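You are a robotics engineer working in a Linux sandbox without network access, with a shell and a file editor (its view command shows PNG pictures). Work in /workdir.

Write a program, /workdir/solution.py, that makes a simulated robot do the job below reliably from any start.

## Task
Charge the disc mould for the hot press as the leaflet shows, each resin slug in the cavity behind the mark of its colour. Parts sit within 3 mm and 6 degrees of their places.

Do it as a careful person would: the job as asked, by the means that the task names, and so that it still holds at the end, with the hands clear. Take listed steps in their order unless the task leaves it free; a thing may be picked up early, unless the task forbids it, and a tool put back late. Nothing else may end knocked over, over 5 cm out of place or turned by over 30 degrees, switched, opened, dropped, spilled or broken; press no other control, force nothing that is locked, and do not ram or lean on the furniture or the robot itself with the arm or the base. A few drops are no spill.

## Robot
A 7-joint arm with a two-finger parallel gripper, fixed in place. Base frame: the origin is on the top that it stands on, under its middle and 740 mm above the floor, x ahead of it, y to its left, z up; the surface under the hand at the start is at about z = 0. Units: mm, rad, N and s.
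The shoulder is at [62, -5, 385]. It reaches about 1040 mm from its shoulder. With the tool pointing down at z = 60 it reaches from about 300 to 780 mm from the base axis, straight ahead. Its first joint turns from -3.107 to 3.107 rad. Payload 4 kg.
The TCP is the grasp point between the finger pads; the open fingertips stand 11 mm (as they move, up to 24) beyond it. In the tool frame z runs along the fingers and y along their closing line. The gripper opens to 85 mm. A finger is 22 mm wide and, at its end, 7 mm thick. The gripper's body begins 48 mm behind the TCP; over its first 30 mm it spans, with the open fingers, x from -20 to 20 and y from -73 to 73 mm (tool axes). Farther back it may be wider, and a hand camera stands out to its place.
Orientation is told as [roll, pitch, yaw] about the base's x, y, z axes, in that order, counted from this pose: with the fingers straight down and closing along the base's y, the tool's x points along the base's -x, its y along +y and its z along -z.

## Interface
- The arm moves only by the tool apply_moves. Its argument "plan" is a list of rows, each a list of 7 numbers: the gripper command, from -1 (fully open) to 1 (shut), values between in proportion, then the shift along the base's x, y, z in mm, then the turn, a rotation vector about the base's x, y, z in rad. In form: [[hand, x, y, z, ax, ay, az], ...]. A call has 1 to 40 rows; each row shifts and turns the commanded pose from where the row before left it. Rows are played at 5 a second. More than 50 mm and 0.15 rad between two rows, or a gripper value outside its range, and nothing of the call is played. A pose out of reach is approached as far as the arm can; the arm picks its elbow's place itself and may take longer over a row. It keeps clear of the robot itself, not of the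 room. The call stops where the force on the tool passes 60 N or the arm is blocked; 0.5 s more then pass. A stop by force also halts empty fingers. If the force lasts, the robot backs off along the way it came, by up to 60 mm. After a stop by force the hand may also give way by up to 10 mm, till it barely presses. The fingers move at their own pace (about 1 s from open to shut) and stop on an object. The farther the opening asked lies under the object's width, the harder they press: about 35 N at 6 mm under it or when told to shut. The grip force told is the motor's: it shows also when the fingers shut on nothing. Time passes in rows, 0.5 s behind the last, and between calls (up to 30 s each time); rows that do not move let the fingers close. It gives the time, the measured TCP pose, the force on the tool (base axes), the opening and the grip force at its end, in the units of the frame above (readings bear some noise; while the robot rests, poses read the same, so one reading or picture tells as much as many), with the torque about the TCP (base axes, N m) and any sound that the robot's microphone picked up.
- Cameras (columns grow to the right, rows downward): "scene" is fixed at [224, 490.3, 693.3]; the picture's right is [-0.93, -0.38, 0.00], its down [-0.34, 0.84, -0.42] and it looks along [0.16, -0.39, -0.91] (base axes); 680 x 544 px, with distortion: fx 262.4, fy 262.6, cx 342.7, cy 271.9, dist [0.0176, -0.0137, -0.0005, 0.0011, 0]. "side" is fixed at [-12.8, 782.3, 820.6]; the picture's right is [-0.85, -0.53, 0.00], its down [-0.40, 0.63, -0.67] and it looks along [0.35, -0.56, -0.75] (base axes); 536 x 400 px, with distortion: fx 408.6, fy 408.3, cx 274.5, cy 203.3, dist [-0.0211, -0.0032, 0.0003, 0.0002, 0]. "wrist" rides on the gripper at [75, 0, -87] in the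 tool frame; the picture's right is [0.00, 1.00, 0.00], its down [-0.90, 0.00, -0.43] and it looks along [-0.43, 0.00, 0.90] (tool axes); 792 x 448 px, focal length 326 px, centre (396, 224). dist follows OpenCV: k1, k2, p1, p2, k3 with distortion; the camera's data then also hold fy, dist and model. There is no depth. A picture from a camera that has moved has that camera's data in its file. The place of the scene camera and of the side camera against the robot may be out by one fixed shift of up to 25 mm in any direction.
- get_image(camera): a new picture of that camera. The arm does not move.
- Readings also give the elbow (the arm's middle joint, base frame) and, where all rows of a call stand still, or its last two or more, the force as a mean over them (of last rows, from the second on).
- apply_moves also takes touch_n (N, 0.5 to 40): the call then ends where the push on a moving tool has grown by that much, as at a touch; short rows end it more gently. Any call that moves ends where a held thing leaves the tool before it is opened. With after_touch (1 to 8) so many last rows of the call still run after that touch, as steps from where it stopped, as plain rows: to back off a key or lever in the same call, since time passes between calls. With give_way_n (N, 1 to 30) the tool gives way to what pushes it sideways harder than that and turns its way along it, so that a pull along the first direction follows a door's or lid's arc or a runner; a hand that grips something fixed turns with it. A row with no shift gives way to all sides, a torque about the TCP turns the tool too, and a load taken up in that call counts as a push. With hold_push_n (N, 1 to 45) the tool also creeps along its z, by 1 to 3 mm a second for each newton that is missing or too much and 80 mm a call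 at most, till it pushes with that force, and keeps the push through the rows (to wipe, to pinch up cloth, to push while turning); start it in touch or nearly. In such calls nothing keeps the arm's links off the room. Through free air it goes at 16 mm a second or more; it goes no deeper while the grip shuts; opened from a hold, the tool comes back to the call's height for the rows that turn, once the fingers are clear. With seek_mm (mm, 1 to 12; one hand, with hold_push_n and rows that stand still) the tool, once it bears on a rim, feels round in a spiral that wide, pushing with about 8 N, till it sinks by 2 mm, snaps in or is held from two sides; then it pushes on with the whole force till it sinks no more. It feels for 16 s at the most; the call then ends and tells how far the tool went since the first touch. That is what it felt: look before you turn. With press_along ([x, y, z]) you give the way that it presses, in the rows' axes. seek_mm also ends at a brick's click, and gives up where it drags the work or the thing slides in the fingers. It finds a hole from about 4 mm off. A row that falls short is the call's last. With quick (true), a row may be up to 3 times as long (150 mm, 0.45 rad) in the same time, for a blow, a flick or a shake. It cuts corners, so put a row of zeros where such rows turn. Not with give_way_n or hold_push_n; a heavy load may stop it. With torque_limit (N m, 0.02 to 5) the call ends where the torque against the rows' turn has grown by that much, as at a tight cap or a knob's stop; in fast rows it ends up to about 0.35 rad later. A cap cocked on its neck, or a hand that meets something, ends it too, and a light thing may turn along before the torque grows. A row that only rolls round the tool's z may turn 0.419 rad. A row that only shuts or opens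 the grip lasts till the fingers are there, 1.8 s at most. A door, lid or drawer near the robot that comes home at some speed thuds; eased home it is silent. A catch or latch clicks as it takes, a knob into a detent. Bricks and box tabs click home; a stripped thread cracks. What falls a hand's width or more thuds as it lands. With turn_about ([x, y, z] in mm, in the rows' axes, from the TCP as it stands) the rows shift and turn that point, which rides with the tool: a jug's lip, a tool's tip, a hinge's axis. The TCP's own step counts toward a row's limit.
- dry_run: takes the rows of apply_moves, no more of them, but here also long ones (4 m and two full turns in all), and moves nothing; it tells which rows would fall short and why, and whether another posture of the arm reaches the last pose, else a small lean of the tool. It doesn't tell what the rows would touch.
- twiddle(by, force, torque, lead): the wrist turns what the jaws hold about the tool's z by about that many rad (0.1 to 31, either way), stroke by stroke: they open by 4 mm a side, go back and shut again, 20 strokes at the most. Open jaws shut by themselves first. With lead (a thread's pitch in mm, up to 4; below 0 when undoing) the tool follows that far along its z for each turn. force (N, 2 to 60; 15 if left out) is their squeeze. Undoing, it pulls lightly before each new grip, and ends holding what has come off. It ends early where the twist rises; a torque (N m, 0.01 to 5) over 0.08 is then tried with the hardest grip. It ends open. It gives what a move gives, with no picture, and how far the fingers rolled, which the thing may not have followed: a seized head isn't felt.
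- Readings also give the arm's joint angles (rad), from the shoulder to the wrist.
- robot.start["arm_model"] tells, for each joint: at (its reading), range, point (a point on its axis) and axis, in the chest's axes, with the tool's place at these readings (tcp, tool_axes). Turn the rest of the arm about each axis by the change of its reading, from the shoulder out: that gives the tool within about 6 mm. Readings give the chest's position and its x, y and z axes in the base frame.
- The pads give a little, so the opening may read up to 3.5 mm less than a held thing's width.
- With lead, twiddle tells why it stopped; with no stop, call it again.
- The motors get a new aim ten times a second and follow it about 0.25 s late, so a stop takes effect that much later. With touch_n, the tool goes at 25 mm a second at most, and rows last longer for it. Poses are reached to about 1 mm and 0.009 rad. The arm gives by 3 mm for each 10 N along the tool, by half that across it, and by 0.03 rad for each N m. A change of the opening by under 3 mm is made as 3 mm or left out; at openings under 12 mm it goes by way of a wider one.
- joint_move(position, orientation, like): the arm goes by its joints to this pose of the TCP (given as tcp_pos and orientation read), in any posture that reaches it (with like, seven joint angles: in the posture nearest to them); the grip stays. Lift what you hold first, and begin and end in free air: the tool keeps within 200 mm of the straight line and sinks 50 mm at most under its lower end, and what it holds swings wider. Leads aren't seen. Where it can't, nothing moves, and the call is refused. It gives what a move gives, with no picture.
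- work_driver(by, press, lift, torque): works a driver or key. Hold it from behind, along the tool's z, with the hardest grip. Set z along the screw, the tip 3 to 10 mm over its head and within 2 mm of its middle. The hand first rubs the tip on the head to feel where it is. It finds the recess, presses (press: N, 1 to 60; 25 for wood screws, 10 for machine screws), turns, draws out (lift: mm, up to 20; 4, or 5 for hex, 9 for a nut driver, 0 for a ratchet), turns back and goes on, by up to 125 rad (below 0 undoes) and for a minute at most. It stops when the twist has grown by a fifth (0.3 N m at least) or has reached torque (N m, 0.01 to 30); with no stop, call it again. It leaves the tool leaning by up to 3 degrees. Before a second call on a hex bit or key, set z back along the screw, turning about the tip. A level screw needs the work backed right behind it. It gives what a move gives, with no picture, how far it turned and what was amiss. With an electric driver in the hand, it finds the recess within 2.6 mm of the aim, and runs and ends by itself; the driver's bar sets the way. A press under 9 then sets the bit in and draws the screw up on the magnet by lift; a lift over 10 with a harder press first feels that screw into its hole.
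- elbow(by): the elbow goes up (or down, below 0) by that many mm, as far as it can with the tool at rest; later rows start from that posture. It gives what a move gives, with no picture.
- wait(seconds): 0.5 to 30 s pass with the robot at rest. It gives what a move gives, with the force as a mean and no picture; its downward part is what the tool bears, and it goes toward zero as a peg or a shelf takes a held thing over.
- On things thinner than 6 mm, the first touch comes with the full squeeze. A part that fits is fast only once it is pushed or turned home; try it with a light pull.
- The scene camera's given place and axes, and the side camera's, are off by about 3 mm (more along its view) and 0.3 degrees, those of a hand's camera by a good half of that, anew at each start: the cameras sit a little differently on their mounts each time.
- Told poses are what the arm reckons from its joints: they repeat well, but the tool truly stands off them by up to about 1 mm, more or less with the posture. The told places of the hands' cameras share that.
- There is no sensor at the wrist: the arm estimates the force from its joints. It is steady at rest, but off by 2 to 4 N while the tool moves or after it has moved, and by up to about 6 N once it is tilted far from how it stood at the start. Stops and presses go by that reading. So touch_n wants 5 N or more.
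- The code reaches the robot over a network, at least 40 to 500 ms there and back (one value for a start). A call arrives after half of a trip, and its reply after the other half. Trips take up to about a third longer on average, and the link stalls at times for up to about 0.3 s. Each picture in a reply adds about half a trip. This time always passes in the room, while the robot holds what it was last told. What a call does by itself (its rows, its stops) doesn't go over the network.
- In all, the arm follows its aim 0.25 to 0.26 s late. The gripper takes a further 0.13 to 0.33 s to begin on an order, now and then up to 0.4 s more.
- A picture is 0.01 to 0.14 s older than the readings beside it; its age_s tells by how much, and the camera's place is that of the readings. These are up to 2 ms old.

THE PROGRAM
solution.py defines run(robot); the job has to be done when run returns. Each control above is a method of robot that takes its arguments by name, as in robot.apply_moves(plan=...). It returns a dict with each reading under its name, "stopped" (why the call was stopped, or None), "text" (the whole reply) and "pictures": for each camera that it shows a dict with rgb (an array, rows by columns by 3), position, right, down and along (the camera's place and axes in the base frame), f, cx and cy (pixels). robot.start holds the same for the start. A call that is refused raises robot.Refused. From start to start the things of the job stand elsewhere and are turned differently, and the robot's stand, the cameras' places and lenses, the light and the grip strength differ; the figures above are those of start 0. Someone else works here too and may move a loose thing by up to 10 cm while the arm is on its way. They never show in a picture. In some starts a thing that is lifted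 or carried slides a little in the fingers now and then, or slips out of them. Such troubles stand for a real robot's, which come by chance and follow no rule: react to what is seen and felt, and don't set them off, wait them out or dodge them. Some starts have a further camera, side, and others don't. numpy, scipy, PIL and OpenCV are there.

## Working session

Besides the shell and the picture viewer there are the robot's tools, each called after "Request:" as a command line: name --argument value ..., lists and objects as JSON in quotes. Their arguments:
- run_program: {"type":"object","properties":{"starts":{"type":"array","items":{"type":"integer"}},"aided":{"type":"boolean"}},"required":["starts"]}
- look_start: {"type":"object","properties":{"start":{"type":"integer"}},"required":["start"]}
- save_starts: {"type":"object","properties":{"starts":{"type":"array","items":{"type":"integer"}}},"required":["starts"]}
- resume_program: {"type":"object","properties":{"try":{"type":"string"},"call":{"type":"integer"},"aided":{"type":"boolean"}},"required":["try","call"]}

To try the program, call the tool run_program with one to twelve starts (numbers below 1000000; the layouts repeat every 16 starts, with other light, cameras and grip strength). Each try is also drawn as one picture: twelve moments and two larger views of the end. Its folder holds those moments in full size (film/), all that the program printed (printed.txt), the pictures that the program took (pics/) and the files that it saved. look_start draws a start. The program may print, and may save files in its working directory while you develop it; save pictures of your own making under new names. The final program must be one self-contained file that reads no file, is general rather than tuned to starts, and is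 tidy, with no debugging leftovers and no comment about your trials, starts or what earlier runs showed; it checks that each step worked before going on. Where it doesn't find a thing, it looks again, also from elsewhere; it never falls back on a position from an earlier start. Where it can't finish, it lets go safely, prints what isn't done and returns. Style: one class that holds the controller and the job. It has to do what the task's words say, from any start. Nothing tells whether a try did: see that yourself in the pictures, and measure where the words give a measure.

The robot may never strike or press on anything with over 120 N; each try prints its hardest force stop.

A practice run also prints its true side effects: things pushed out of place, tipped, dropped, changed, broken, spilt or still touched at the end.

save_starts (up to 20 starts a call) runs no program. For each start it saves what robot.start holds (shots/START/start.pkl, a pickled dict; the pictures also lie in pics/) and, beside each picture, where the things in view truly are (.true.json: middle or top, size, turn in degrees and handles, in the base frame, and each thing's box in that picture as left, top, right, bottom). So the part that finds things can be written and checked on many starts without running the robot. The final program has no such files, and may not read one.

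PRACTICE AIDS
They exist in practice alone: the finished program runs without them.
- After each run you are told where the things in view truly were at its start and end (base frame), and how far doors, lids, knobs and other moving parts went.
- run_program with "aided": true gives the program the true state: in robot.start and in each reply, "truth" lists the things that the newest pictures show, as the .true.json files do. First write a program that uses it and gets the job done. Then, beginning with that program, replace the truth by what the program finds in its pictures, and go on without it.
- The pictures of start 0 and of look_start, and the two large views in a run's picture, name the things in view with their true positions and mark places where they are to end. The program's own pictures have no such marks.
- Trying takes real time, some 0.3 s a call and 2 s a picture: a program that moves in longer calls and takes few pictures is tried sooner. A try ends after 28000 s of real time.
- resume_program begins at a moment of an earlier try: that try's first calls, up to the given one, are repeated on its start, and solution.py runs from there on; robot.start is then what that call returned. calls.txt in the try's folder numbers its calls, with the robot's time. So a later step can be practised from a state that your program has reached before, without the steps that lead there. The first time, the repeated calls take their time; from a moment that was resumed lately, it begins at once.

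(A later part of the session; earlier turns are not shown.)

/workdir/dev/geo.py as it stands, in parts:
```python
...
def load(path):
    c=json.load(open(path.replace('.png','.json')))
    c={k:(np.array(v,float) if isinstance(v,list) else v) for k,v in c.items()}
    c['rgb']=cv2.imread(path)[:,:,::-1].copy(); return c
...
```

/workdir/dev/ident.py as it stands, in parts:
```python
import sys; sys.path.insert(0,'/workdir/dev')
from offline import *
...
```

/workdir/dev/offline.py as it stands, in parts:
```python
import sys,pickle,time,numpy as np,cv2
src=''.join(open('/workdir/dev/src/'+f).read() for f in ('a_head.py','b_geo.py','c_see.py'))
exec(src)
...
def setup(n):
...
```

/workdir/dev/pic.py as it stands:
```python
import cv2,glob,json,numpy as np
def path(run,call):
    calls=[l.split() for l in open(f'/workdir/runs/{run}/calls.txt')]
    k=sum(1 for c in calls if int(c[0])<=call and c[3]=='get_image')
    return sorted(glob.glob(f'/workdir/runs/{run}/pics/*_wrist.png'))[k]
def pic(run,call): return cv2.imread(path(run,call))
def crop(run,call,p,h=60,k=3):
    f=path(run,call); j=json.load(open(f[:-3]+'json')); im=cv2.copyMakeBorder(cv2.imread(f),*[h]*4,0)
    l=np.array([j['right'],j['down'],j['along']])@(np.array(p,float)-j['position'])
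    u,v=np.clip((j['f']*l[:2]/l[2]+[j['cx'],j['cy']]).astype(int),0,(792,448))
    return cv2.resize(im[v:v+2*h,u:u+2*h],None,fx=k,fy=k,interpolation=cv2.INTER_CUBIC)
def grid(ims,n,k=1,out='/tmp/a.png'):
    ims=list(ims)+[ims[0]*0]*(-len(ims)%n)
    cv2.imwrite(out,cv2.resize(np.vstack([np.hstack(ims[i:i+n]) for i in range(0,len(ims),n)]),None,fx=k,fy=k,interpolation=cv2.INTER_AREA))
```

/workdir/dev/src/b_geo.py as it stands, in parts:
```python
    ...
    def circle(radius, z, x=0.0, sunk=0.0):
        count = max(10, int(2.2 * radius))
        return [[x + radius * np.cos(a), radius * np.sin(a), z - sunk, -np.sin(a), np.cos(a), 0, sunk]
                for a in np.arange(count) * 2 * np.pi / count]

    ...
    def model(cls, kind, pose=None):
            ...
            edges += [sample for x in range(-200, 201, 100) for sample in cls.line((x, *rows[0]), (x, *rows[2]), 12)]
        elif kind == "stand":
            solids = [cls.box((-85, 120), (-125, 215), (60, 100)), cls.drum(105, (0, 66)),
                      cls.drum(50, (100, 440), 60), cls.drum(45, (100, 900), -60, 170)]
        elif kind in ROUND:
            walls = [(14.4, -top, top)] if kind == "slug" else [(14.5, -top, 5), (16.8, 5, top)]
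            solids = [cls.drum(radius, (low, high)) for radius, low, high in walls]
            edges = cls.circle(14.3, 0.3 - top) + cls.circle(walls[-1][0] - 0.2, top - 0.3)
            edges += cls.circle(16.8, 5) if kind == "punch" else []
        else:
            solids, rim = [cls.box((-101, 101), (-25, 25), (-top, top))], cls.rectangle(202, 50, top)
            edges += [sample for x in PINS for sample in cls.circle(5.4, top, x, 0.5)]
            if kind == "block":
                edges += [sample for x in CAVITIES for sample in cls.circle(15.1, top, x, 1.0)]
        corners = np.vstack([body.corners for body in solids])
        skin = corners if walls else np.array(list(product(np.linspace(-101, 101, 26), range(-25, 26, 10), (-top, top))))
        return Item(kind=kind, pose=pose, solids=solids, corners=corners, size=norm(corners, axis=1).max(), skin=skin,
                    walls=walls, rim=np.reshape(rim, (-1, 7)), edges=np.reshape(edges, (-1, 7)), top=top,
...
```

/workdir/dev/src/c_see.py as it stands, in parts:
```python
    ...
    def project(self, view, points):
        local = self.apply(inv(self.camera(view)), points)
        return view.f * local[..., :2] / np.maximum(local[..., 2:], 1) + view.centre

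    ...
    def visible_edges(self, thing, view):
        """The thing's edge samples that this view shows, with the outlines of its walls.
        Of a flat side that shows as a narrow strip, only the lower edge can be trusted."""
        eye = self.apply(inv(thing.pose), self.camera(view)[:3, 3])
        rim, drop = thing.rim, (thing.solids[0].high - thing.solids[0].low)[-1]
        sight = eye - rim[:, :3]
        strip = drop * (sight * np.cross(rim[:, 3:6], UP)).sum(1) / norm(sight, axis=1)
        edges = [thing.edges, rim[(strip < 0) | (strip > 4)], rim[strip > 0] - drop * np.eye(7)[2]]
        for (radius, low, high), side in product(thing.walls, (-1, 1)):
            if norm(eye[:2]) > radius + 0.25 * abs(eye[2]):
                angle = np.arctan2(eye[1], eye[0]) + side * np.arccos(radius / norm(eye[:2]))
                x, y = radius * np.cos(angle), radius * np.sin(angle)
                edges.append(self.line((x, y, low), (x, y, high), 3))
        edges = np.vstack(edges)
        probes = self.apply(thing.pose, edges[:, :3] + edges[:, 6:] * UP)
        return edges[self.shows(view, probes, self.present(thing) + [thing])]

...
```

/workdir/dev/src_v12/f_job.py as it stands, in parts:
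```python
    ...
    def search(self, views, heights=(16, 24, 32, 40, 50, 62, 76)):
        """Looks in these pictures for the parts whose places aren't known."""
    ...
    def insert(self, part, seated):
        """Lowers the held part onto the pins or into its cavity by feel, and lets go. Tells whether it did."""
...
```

View /tmp/a.png

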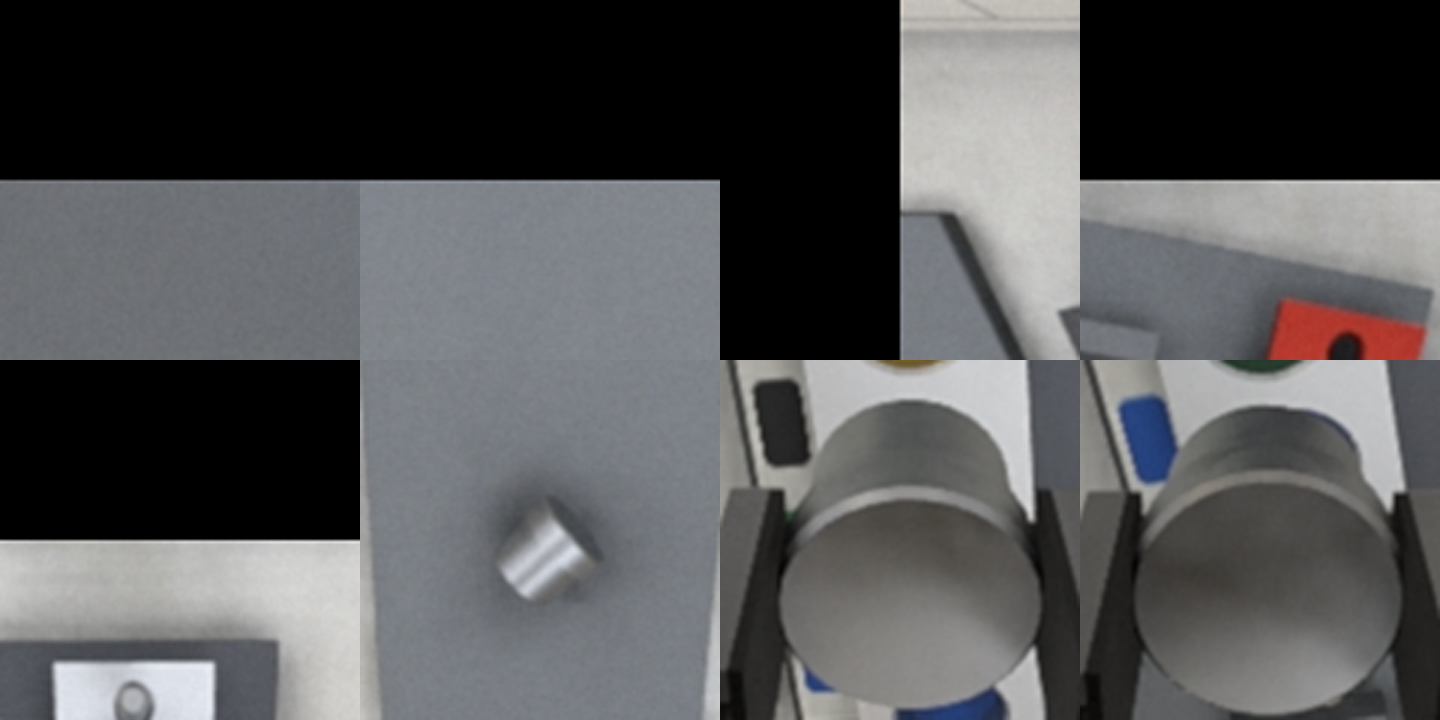

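```bash
cd /workdir; ls runs/012_start37/pics | wc -l; ls runs/012_start37/pics | grep png | tr '\n' ' ' | cut -c1-300; grep -c get_image runs/012_start37/calls.txt; cat > /tmp/v.py <<'E'
import sys; sys.path.insert(0,'dev')
from offline import *
from pic import grid
g=[]
for n in (21,16,17):
    m,V,d=setup(n); poses,m.mount,m.marks=pickle.load(open(f'/tmp/flat{n}.pkl','rb'))
    for v in V[8:]:
        if 'punch' in v.tag[1]:
            u=m.project(v,np.array(v.tag[2],float)).astype(int)
            im=cv2.copyMakeBorder(v.rgb[:,:,::-1],*[40]*4,0)[u[1]:u[1]+80,u[0]:u[0]+80]
            g.append(cv2.resize(im,None,fx=4.5,fy=4.5,interpolation=cv2.INTER_CUBIC))
grid(g[:12],4)
E
python /tmp/v.py
```

```text
712
000_scene.png 000_side.png 000_wrist.png 005_wrist.png 008_wrist.png 012_wrist.png 017_wrist.png 021_wrist.png 024_wrist.png 028_wrist.png 032_wrist.png 036_wrist.png 040_wrist.png 044_wrist.png 050_wrist.png 054_wrist.png 064_wrist.png 068_wrist.png 078_wrist.png 081_wrist.png 085_wrist.png 088_wri
353
```

View /tmp/a.png

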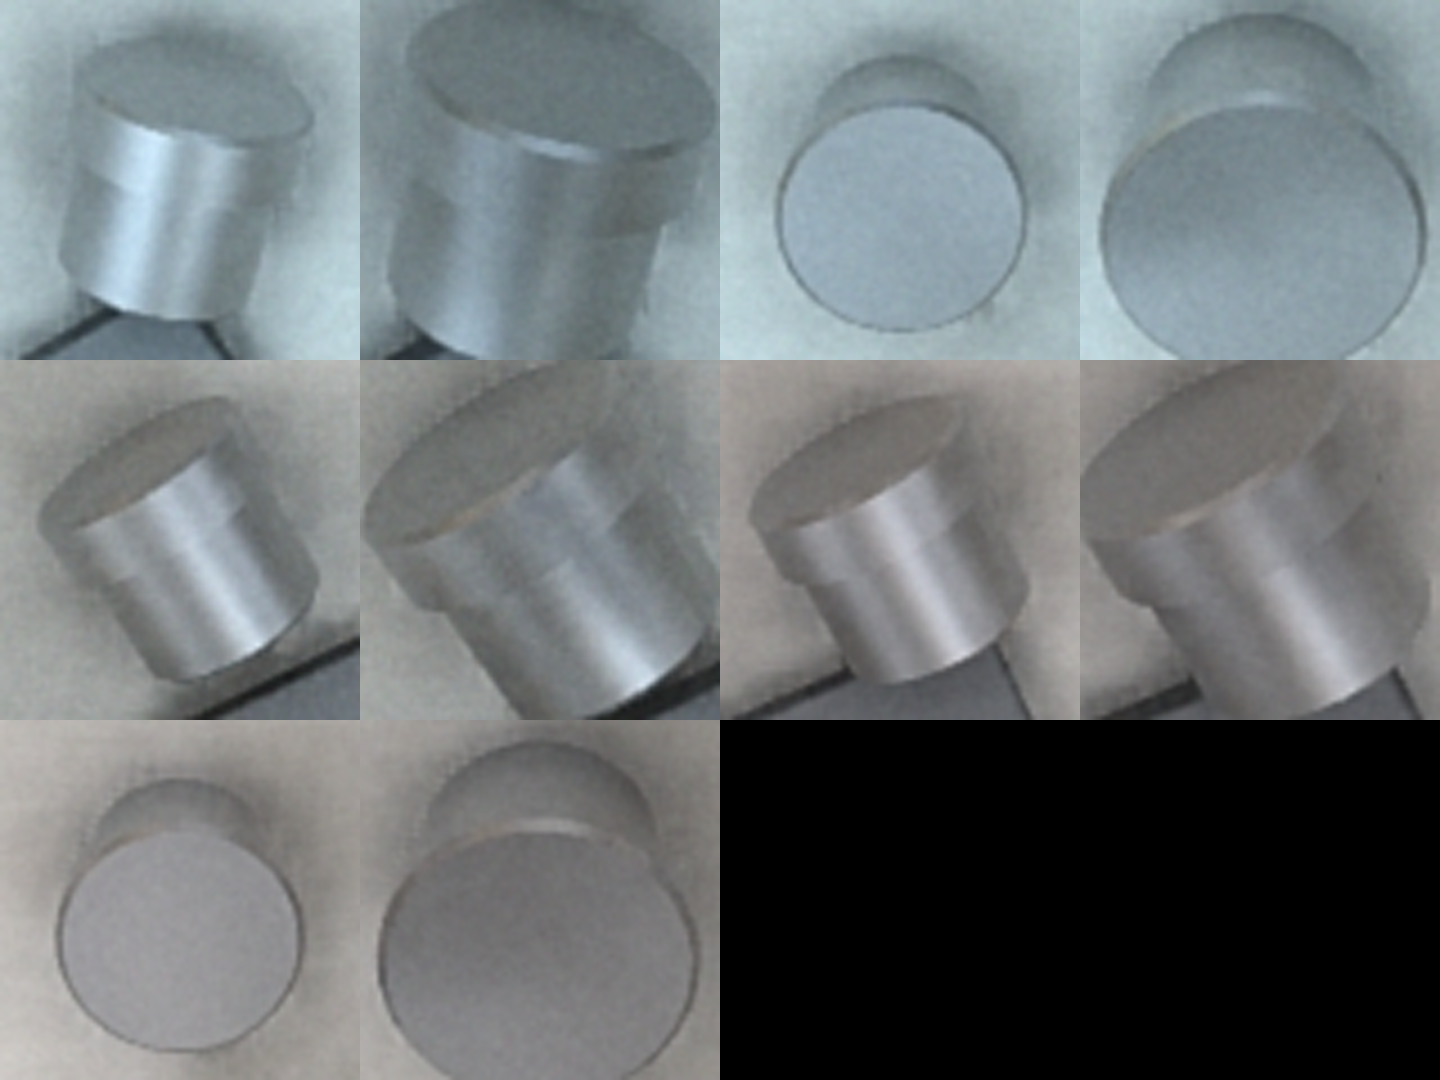

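```bash
cd /workdir; sed -i "s|return sorted(glob.glob(f'/workdir/runs/{run}/pics/\*_wrist.png'))\[k\]|return sorted(glob.glob(f'/workdir/runs/{run}/pics/*_wrist.png'),key=lambda f:int(f.split('/')[-1].split('_')[0]))[k]|" dev/pic.py
cat > dev/ed.py <<'E'
def sub(f,a,b):
    p='/workdir/dev/src/'+f; s=open(p).read(); assert s.count(a)==1,(f,a,s.count(a)); open(p,'w').write(s.replace(a,b))
def method(f,name,new):
    """replace a whole method"""
    import re
    p='/workdir/dev/src/'+f; s=open(p).read()
    m=re.search(r'(    @\w+(\(.*\))?\n)*    def '+name+r'\(.*?(?=\n\n    (def |@|# ---)|\n\n\ndef |\Z)',s,re.S) if False else None
    lines=s.split('\n'); i=[k for k,l in enumerate(lines) if l.startswith('    def '+name+'(')]; assert len(i)==1,name
    a=i[0]
    while lines[a-1].startswith('    @'): a-=1
    b=i[0]+1
    while b<len(lines) and (lines[b].startswith('     ') or not lines[b].strip()): b+=1
    while not lines[b-1].strip(): b-=1
    lines[a:b]=new.strip('\n').split('\n') if new else []
    if not new: del lines[a]
    open(p,'w').write('\n'.join(lines))
E
python - <<'E'
import sys; sys.path.insert(0,'/workdir/dev')
from ed import *
sub('b_geo.py','''            edges += cls.circle(16.8, 5) if kind == "punch" else []
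''','')
sub('c_see.py','''        for (radius, low, high), side in product(thing.walls, (-1, 1)):
''','''        edges += [self.circle(radius, low) for radius, low, _ in thing.walls[1:] if eye[2] < low]
        for (radius, low, high), side in product(thing.walls, (-1, 1)):
''')
E
cat dev/ident.py | head -30; python dev/ident.py 16 17 18 20 21 24 25 26 29 2>&1 | cut -c1-200
```

```text
import sys; sys.path.insert(0,'/workdir/dev')
from offline import *
def sharp(m,t,views,reach=1.0):
    tot=0
    for v in views:
        e=m.visible_edges(t,v)
        if len(e): tot+=m.misfit(t.pose,e,v,reach)[1].sum()
    return tot
for n in sys.argv[1:]:
    m,views,d=setup(int(n))
    poses,m.mount,m.marks=pickle.load(open(f'/tmp/flat{n}.pkl','rb'))
    for t,p in zip(m.things,poses): t.pose=p
    if n=='16': print([v.tag for v in views])
    out=[]
    for x in d['truth']:
        if 'slug' not in x['name'] and 'punch' not in x['name']: continue
        c=np.array(x['centre'],float)
        for name,V in (('far',views[:8]),('near',views[8:])):
            V=sorted((v for v in V if m.shows(v,c[None]+5*UP)[0]),key=lambda v:norm(v.told[:3,3]-c))[:4 if name=='far' else 2]
            if len(V)<2: continue
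            rec=[]
            m.note=lambda _,kind,tilt,trial,total,count,col: rec.append((kind,tilt,np.degrees(np.arccos(np.clip(trial.pose[2,2],-1,1))),norm(trial.pose[:3,3]-c),total[0],count,sharp(m,trial,V)))
            m.identify(c+(1.5,-1,0),V)
            out.append((int(n),x['name'],x['tilt'],c,name,rec))
    pickle.dump(out,open(f'/tmp/id{n}.pkl','wb'))
['survey', 'survey', 'survey', 'survey', 'survey', 'survey', 'survey', 'survey', ('close', 'mould punch', [394.0, 639.0, 16.0]), ('close', 'mould punch', [394.0, 639.0, 16.0]), ('close', 'black resin 
```

```bash
cd /workdir; python dev/ident.py 19 22 23 27 28 30 31 >/dev/null; cat > dev/ident2.py <<'E'
import pickle,numpy as np
D=[x for n in range(16,32) for x in pickle.load(open(f'/tmp/id{n}.pkl','rb'))]
doubt={0:0,20:30,15:30,90:3,83:3,180:8}
def ev(rule,name):
    bad=[];marg=[]
    for n,nm,tilt,c,view,rec in D:
        kind='slug' if 'slug' in nm else 'punch'
        if not rec: bad.append((n,kind,view,'none')); continue
        sc=[rule(r)-(0 if (r[1] in (15,20) and 5<tilt<45) else doubt[r[1]]) for r in rec]
        ok=[r[0]==kind and abs(r[2]-tilt)<10 and r[3]<3.5 for r in rec]
        good=max([s for s,o in zip(sc,ok) if o],default=-99); wrong=max([s for s,o in zip(sc,ok) if not o],default=-99)
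        if good<wrong or good==-99: bad.append((n,kind,tilt,view,round(good-wrong,1)))
        marg.append((good-wrong,view,tilt))
    print(name,len(D),'bad',bad,'near margins',np.round(sorted(m for m,v,t in marg if v=='near')[:8],1))
ev(lambda r:r[4]-.45*r[5],'cur')
for c in (.3,.45): 
    ev(lambda r:r[6]-c*r[5],'sharp%.2f'%c)
    ev(lambda r:(r[6]+r[4])/2-c*r[5],'both%.2f'%c)
for n,nm,tilt,c,view,rec in D:
    if tilt>60: print(n,view,[(r[1],round(r[4]/r[5],2),round(r[6]/r[5],2),r[5]) for r in rec])
E
python dev/ident2.py
```

```text
cur 252 bad [(16, 'slug', 0, 'near', np.float64(-73.4)), (16, 'slug', 0, 'far', np.float64(-21.3)), (16, 'slug', 0, 'near', np.float64(-70.6)), (18, 'punch', 20, 'near', np.float64(-122.8)), (24, 'slug', 0, 'near', np.float64(-80.3)), (24, 'slug', 0, 'far', np.float64(-21.9)), (24, 'slug', 0, 'near', np.float64(-44.5)), (24, 'slug', 0, 'far', np.float64(-27.4)), (25, 'slug', 30, 'near', np.float64(-91.3)), (25, 'slug', 0, 'far', np.float64(-7.4)), (25, 'slug', 0, 'near', np.float64(-88.3)), (25, 'slug', 0, 'far', np.float64(-3.0)), (25, 'slug', 0, 'near', np.float64(-69.8)), (26, 'slug', 26, 'far', np.float64(-176.5)), (31, 'slug', 0, 'far', np.float64(-11.9)), (31, 'slug', 0, 'near', np.float64(-64.4)), (31, 'slug', 0, 'far', np.float64(-17.3))] near margins [-122.8  -91.3  -88.3  -80.3  -73.4  -70.6  -69.8  -64.4]
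sharp0.30 252 bad [(16, 'slug', 0, 'near', np.float64(-80.2)), (16, 'slug', 0, 'far', np.float64(-53.0)), (16, 'slug', 0, 'near', np.float64(-81.1)), (18, 'punch', 20, 'near', np.float64(-112.5)), (24, 'slug', 0, 'near', np.float64(-91.1)), (24, 'slug', 0, 'far', np.float64(-54.1)), (24, 'slug', 0, 'near', np.float64(-37.8)), (24, 'slug', 0, 'far', np.float64(-56.1)), (25, 'slug', 30, 'near', np.float64(-106.4)), (25, 'slug', 0, 'far', np.float64(-47.3)), (25, 'slug', 0, 'near', np.float64(-89.7)), (25, 'slug', 0, 'far', np.float64(-45.9)), (25, 'slug', 0, 'near', np.float64(-82.5)), (26, 'slug', 26, 'far', np.float64(-123.6)), (31, 'slug', 0, 'far', np.float64(-58.5)), (31, 'slug', 0, 'near', np.float64(-81.2)), (31, 'slug', 0, 'far', np.float64(-50.3))] near margins [-112.5 -106.4  -91.1  -89.7  -82.5  -81.2  -81.1  -80.2]
both0.30 252 bad [(16, 'slug', 0, 'near', np.float64(-85.3)), (16, 'slug', 0, 'far', np.float64(-52.8)), (16, 'slug', 0, 'near', np.float64(-83.7)), (18, 'punch', 20, 'near', np.float64(-123.1)), (24, 'slug', 0, 'near', np.float64(-90.1)), (24, 'slug', 0, 'far', np.float64(-52.5)), (24, 'slug', 0, 'near', np.float64(-41.1)), (24, 'slug', 0, 'far', np.float64(-54.6)), (25, 'slug', 30, 'near', np.float64(-105.1)), (25, 'slug', 0, 'far', np.float64(-45.2)), (25, 'slug', 0, 'near', np.float64(-94.4)), (25, 'slug', 0, 'far', np.float64(-42.6)), (25, 'slug', 0, 'near', np.float64(-81.4)), (26, 'slug', 26, 'far', np.float64(-164.8)), (31, 'slug', 0, 'far', np.float64(-52.4)), (31, 'slug', 0, 'near', np.float64(-76.5)), (31, 'slug', 0, 'far', np.float64(-50.9))] near margins [-123.1 -105.1  -94.4  -90.1  -85.3  -83.7  -81.4  -76.5]
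sharp0.45 252 bad [(16, 'slug', 0, 'near', np.float64(-63.1)), (16, 'slug', 0, 'far', np.float64(-21.7)), (16, 'slug', 0, 'near', np.float64(-65.5)), (18, 'punch', 20, 'near', np.float64(-99.0)), (24, 'slug', 0, 'near', np.float64(-82.4)), (24, 'slug', 0, 'far', np.float64(-25.2)), (24, 'slug', 0, 'near', np.float64(-37.8)), (24, 'slug', 0, 'far', np.float64(-30.3)), (25, 'slug', 30, 'near', np.float64(-93.9)), (25, 'slug', 0, 'far', np.float64(-11.6)), (25, 'slug', 0, 'near', np.float64(-78.9)), (25, 'slug', 0, 'far', np.float64(-9.6)), (25, 'slug', 0, 'near', np.float64(-72.0)), (26, 'slug', 26, 'far', np.float64(-94.2)), (31, 'slug', 0, 'far', np.float64(-24.0)), (31, 'slug', 0, 'near', np.float64(-66.0)), (31, 'slug', 0, 'far', np.float64(-16.1))] near margins [-99.  -93.9 -82.4 -78.9 -72.  -66.  -65.5 -63.1]
both0.45 252 bad [(16, 'slug', 0, 'near', np.float64(-68.2)), (16, 'slug', 0, 'far', np.float64(-21.5)), (16, 'slug', 0, 'near', np.float64(-68.1)), (18, 'punch', 20, 'near', np.float64(-108.9)), (24, 'slug', 0, 'near', np.float64(-81.4)), (24, 'slug', 0, 'far', np.float64(-23.5)), (24, 'slug', 0, 'near', np.float64(-41.1)), (24, 'slug', 0, 'far', np.float64(-28.8)), (25, 'slug', 30, 'near', np.float64(-92.6)), (25, 'slug', 0, 'far', np.float64(-9.5)), (25, 'slug', 0, 'near', np.float64(-83.6)), (25, 'slug', 0, 'far', np.float64(-6.3)), (25, 'slug', 0, 'near', np.float64(-70.9)), (26, 'slug', 26, 'far', np.float64(-135.4)), (31, 'slug', 0, 'far', np.float64(-17.9)), (31, 'slug', 0, 'near', np.float64(-61.4)), (31, 'slug', 0, 'far', np.float64(-16.7))] near margins [-108.9  -92.6  -83.6  -81.4  -70.9  -68.2  -68.1  -61.4]
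16 far [(0, np.float64(0.37), np.float64(0.2), 165), (15, np.float64(0.48), np.float64(0.36), 170), (83, np.float64(0.58), np.float64(0.52), 255), (180, np.float64(0.34), np.float64(0.19), 260)]
16 near [(0, np.float64(0.26), np.float64(0.21), 90), (15, np.float64(0.3), np.float64(0.21), 105), (83, np.float64(0.59), np.float64(0.49), 114), (180, np.float64(0.28), np.float64(0.23), 153)]
17 far [(0, np.float64(0.37), np.float64(0.22), 214), (15, np.float64(0.42), np.float64(0.27), 228), (83, np.float64(0.62), np.float64(0.56), 337), (180, np.float64(0.34), np.float64(0.23), 342)]
17 near [(0, np.float64(0.18), np.float64(0.18), 115), (15, np.float64(0.27), np.float64(0.22), 128), (83, np.float64(0.63), np.float64(0.5), 136), (180, np.float64(0.23), np.float64(0.18), 177)]
21 far [(0, np.float64(0.46), np.float64(0.23), 226), (15, np.float64(0.48), np.float64(0.23), 230), (83, np.float64(0.6), np.float64(0.49), 327), (180, np.float64(0.35), np.float64(0.19), 348)]
21 near [(0, np.float64(0.22), np.float64(0.18), 119), (15, np.float64(0.31), np.float64(0.26), 128), (83, np.float64(0.6), np.float64(0.48), 147), (180, np.float64(0.21), np.float64(0.19), 180)]
```

```bash
cd /workdir; python - <<'E'
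import pickle,numpy as np
for n in (16,18,25,26):
  for n,nm,tilt,c,view,rec in pickle.load(open(f'/tmp/id{n}.pkl','rb')):
    if not any(r[0] in nm and abs(r[2]-tilt)<10 and r[3]<3.5 for r in rec) or (n==25 and 'slug' in nm): print(n,nm,tilt,c,view,[(r[0],r[1],int(r[2]),round(float(r[3]),1),int(r[4]),r[5]) for r in rec])
E
```

```text
16 yellow resin slug 0 [309. 447.  16.] near [('punch', 0, 0, 8.6, 25, 114), ('punch', 15, 15, 9.2, 27, 104), ('punch', 83, 82, 9.1, 23, 142), ('punch', 180, 179, 8.9, 41, 178)]
16 yellow resin slug 0 [351. 420.  16.] far [('punch', 0, 0, 11.2, 16, 209), ('punch', 15, 15, 12.3, 12, 187), ('punch', 83, 83, 12.1, 32, 296), ('punch', 180, 179, 11.4, 19, 334)]
16 yellow resin slug 0 [351. 420.  16.] near [('punch', 0, 0, 9.4, 18, 104), ('punch', 15, 18, 10.8, 21, 89), ('punch', 83, 82, 9.7, 30, 131), ('punch', 180, 179, 10.8, 33, 165)]
18 mould punch 20 [370. 624.  19.] near [('punch', 0, 0, 5.3, 66, 96), ('punch', 15, 12, 4.8, 60, 90), ('punch', 83, 83, 3.4, 27, 150), ('punch', 180, 179, 6.1, 59, 154)]
25 yellow resin slug 0 [259. 347.  16.] far [('slug', 0, 0, 1.1, 207, 223), ('slug', 20, 4, 1.3, 202, 217), ('slug', 90, 90, 7.5, 80, 227)]
25 yellow resin slug 0 [259. 347.  16.] near [('slug', 0, 0, 0.5, 109, 114), ('slug', 20, 2, 1.9, 109, 114), ('slug', 90, 89, 6.5, 58, 114), ('punch', 83, 82, 10.0, 51, 142)]
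25 black resin slug 30 [264. 516.  14.] far [('slug', 0, 0, 6.3, 131, 187), ('slug', 20, 25, 1.8, 151, 195), ('slug', 90, 90, 1.0, 75, 220), ('punch', 83, 83, 6.8, 88, 274)]
25 black resin slug 30 [264. 516.  14.] near [('slug', 20, 19, 2.6, 29, 83), ('slug', 90, 90, 0.8, 18, 114), ('punch', 0, 0, 4.4, 24, 113), ('punch', 83, 83, 8.3, 26, 136), ('punch', 180, 179, 8.5, 31, 174)]
25 green resin slug 0 [259. 281.  16.] far [('slug', 0, 0, 1.1, 197, 234), ('slug', 20, 2, 1.0, 197, 233), ('slug', 90, 90, 7.5, 82, 230), ('punch', 15, 14, 8.3, 87, 218)]
25 green resin slug 0 [259. 281.  16.] near [('slug', 0, 0, 0.7, 36, 39), ('slug', 20, 2, 0.8, 25, 27), ('slug', 90, 89, 8.0, 22, 37)]
25 blue resin slug 0 [259. 413.  16.] far [('slug', 0, 0, 0.7, 196, 212), ('slug', 20, 0, 0.7, 193, 209), ('slug', 90, 89, 6.7, 80, 233), ('punch', 83, 83, 9.8, 98, 275)]
25 blue resin slug 0 [259. 413.  16.] near [('slug', 0, 0, 0.7, 86, 91), ('slug', 20, 12, 2.8, 69, 72), ('slug', 90, 90, 9.0, 34, 114), ('punch', 83, 84, 9.9, 46, 140)]
25 black resin slug 0 [268. 575.   8.] far [('punch', 0, 0, 7.7, 15, 238), ('punch', 15, 13, 10.2, 19, 227), ('punch', 83, 83, 10.8, 28, 297), ('punch', 180, 179, 8.5, 25, 352)]
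25 black resin slug 0 [268. 575.   8.] near [('punch', 0, 0, 9.2, 21, 72), ('punch', 15, 17, 10.7, 36, 108), ('punch', 83, 82, 12.3, 25, 123), ('punch', 180, 179, 9.2, 48, 135)]
25 black resin slug 0 [269. 598.   8.] far [('punch', 0, 0, 13.6, 12, 242), ('punch', 15, 17, 13.6, 6, 230), ('punch', 83, 82, 12.8, 17, 263), ('punch', 180, 179, 9.9, 14, 352)]
25 black resin slug 0 [269. 598.   8.] near [('punch', 0, 0, 8.5, 2, 70), ('punch', 15, 16, 10.5, 3, 76), ('punch', 83, 83, 12.3, 13, 127), ('punch', 180, 179, 8.5, 7, 127)]
26 black resin slug 26 [261. 618.  13.] far [('slug', 0, 0, 5.0, 132, 175), ('slug', 20, 21, 4.7, 165, 196), ('slug', 90, 89, 1.5, 86, 203), ('punch', 83, 82, 7.2, 71, 226)]
```

```bash
cd /workdir; python - <<'E'
import re,glob,numpy as np
S={}
for f in glob.glob('runs/01[02]_start*/log.txt'):
    for l in open(f):
        m=re.search(r' - (\w+) (\d+) \S+@\[(.*?)\] \S+ \S+ \[(\S+)\] (\d+) \[(.*)\]',l)
        if m and float(m[4])>.62*int(m[5]) and int(m[5])>60:
            c=np.array(m[6].split(),float)
            if c.min()>.65*c.max(): S.setdefault((m[1],m[2]),[]).append(c.mean())
for k,v in sorted(S.items()): print(k,len(v),np.round(np.percentile(v,[0,10,50,90,100]),2))
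E
```

```text
('punch', '0') 67 [0.66 0.81 0.86 0.91 0.98]
('punch', '15') 65 [0.59 0.79 0.86 0.91 0.98]
('punch', '180') 22 [0.78 0.8  0.95 0.95 0.96]
('punch', '83') 20 [0.64 0.74 0.76 0.78 0.78]
('slug', '0') 19 [0.25 0.28 0.32 0.34 0.35]
('slug', '20') 19 [0.26 0.27 0.33 0.34 0.35]
```

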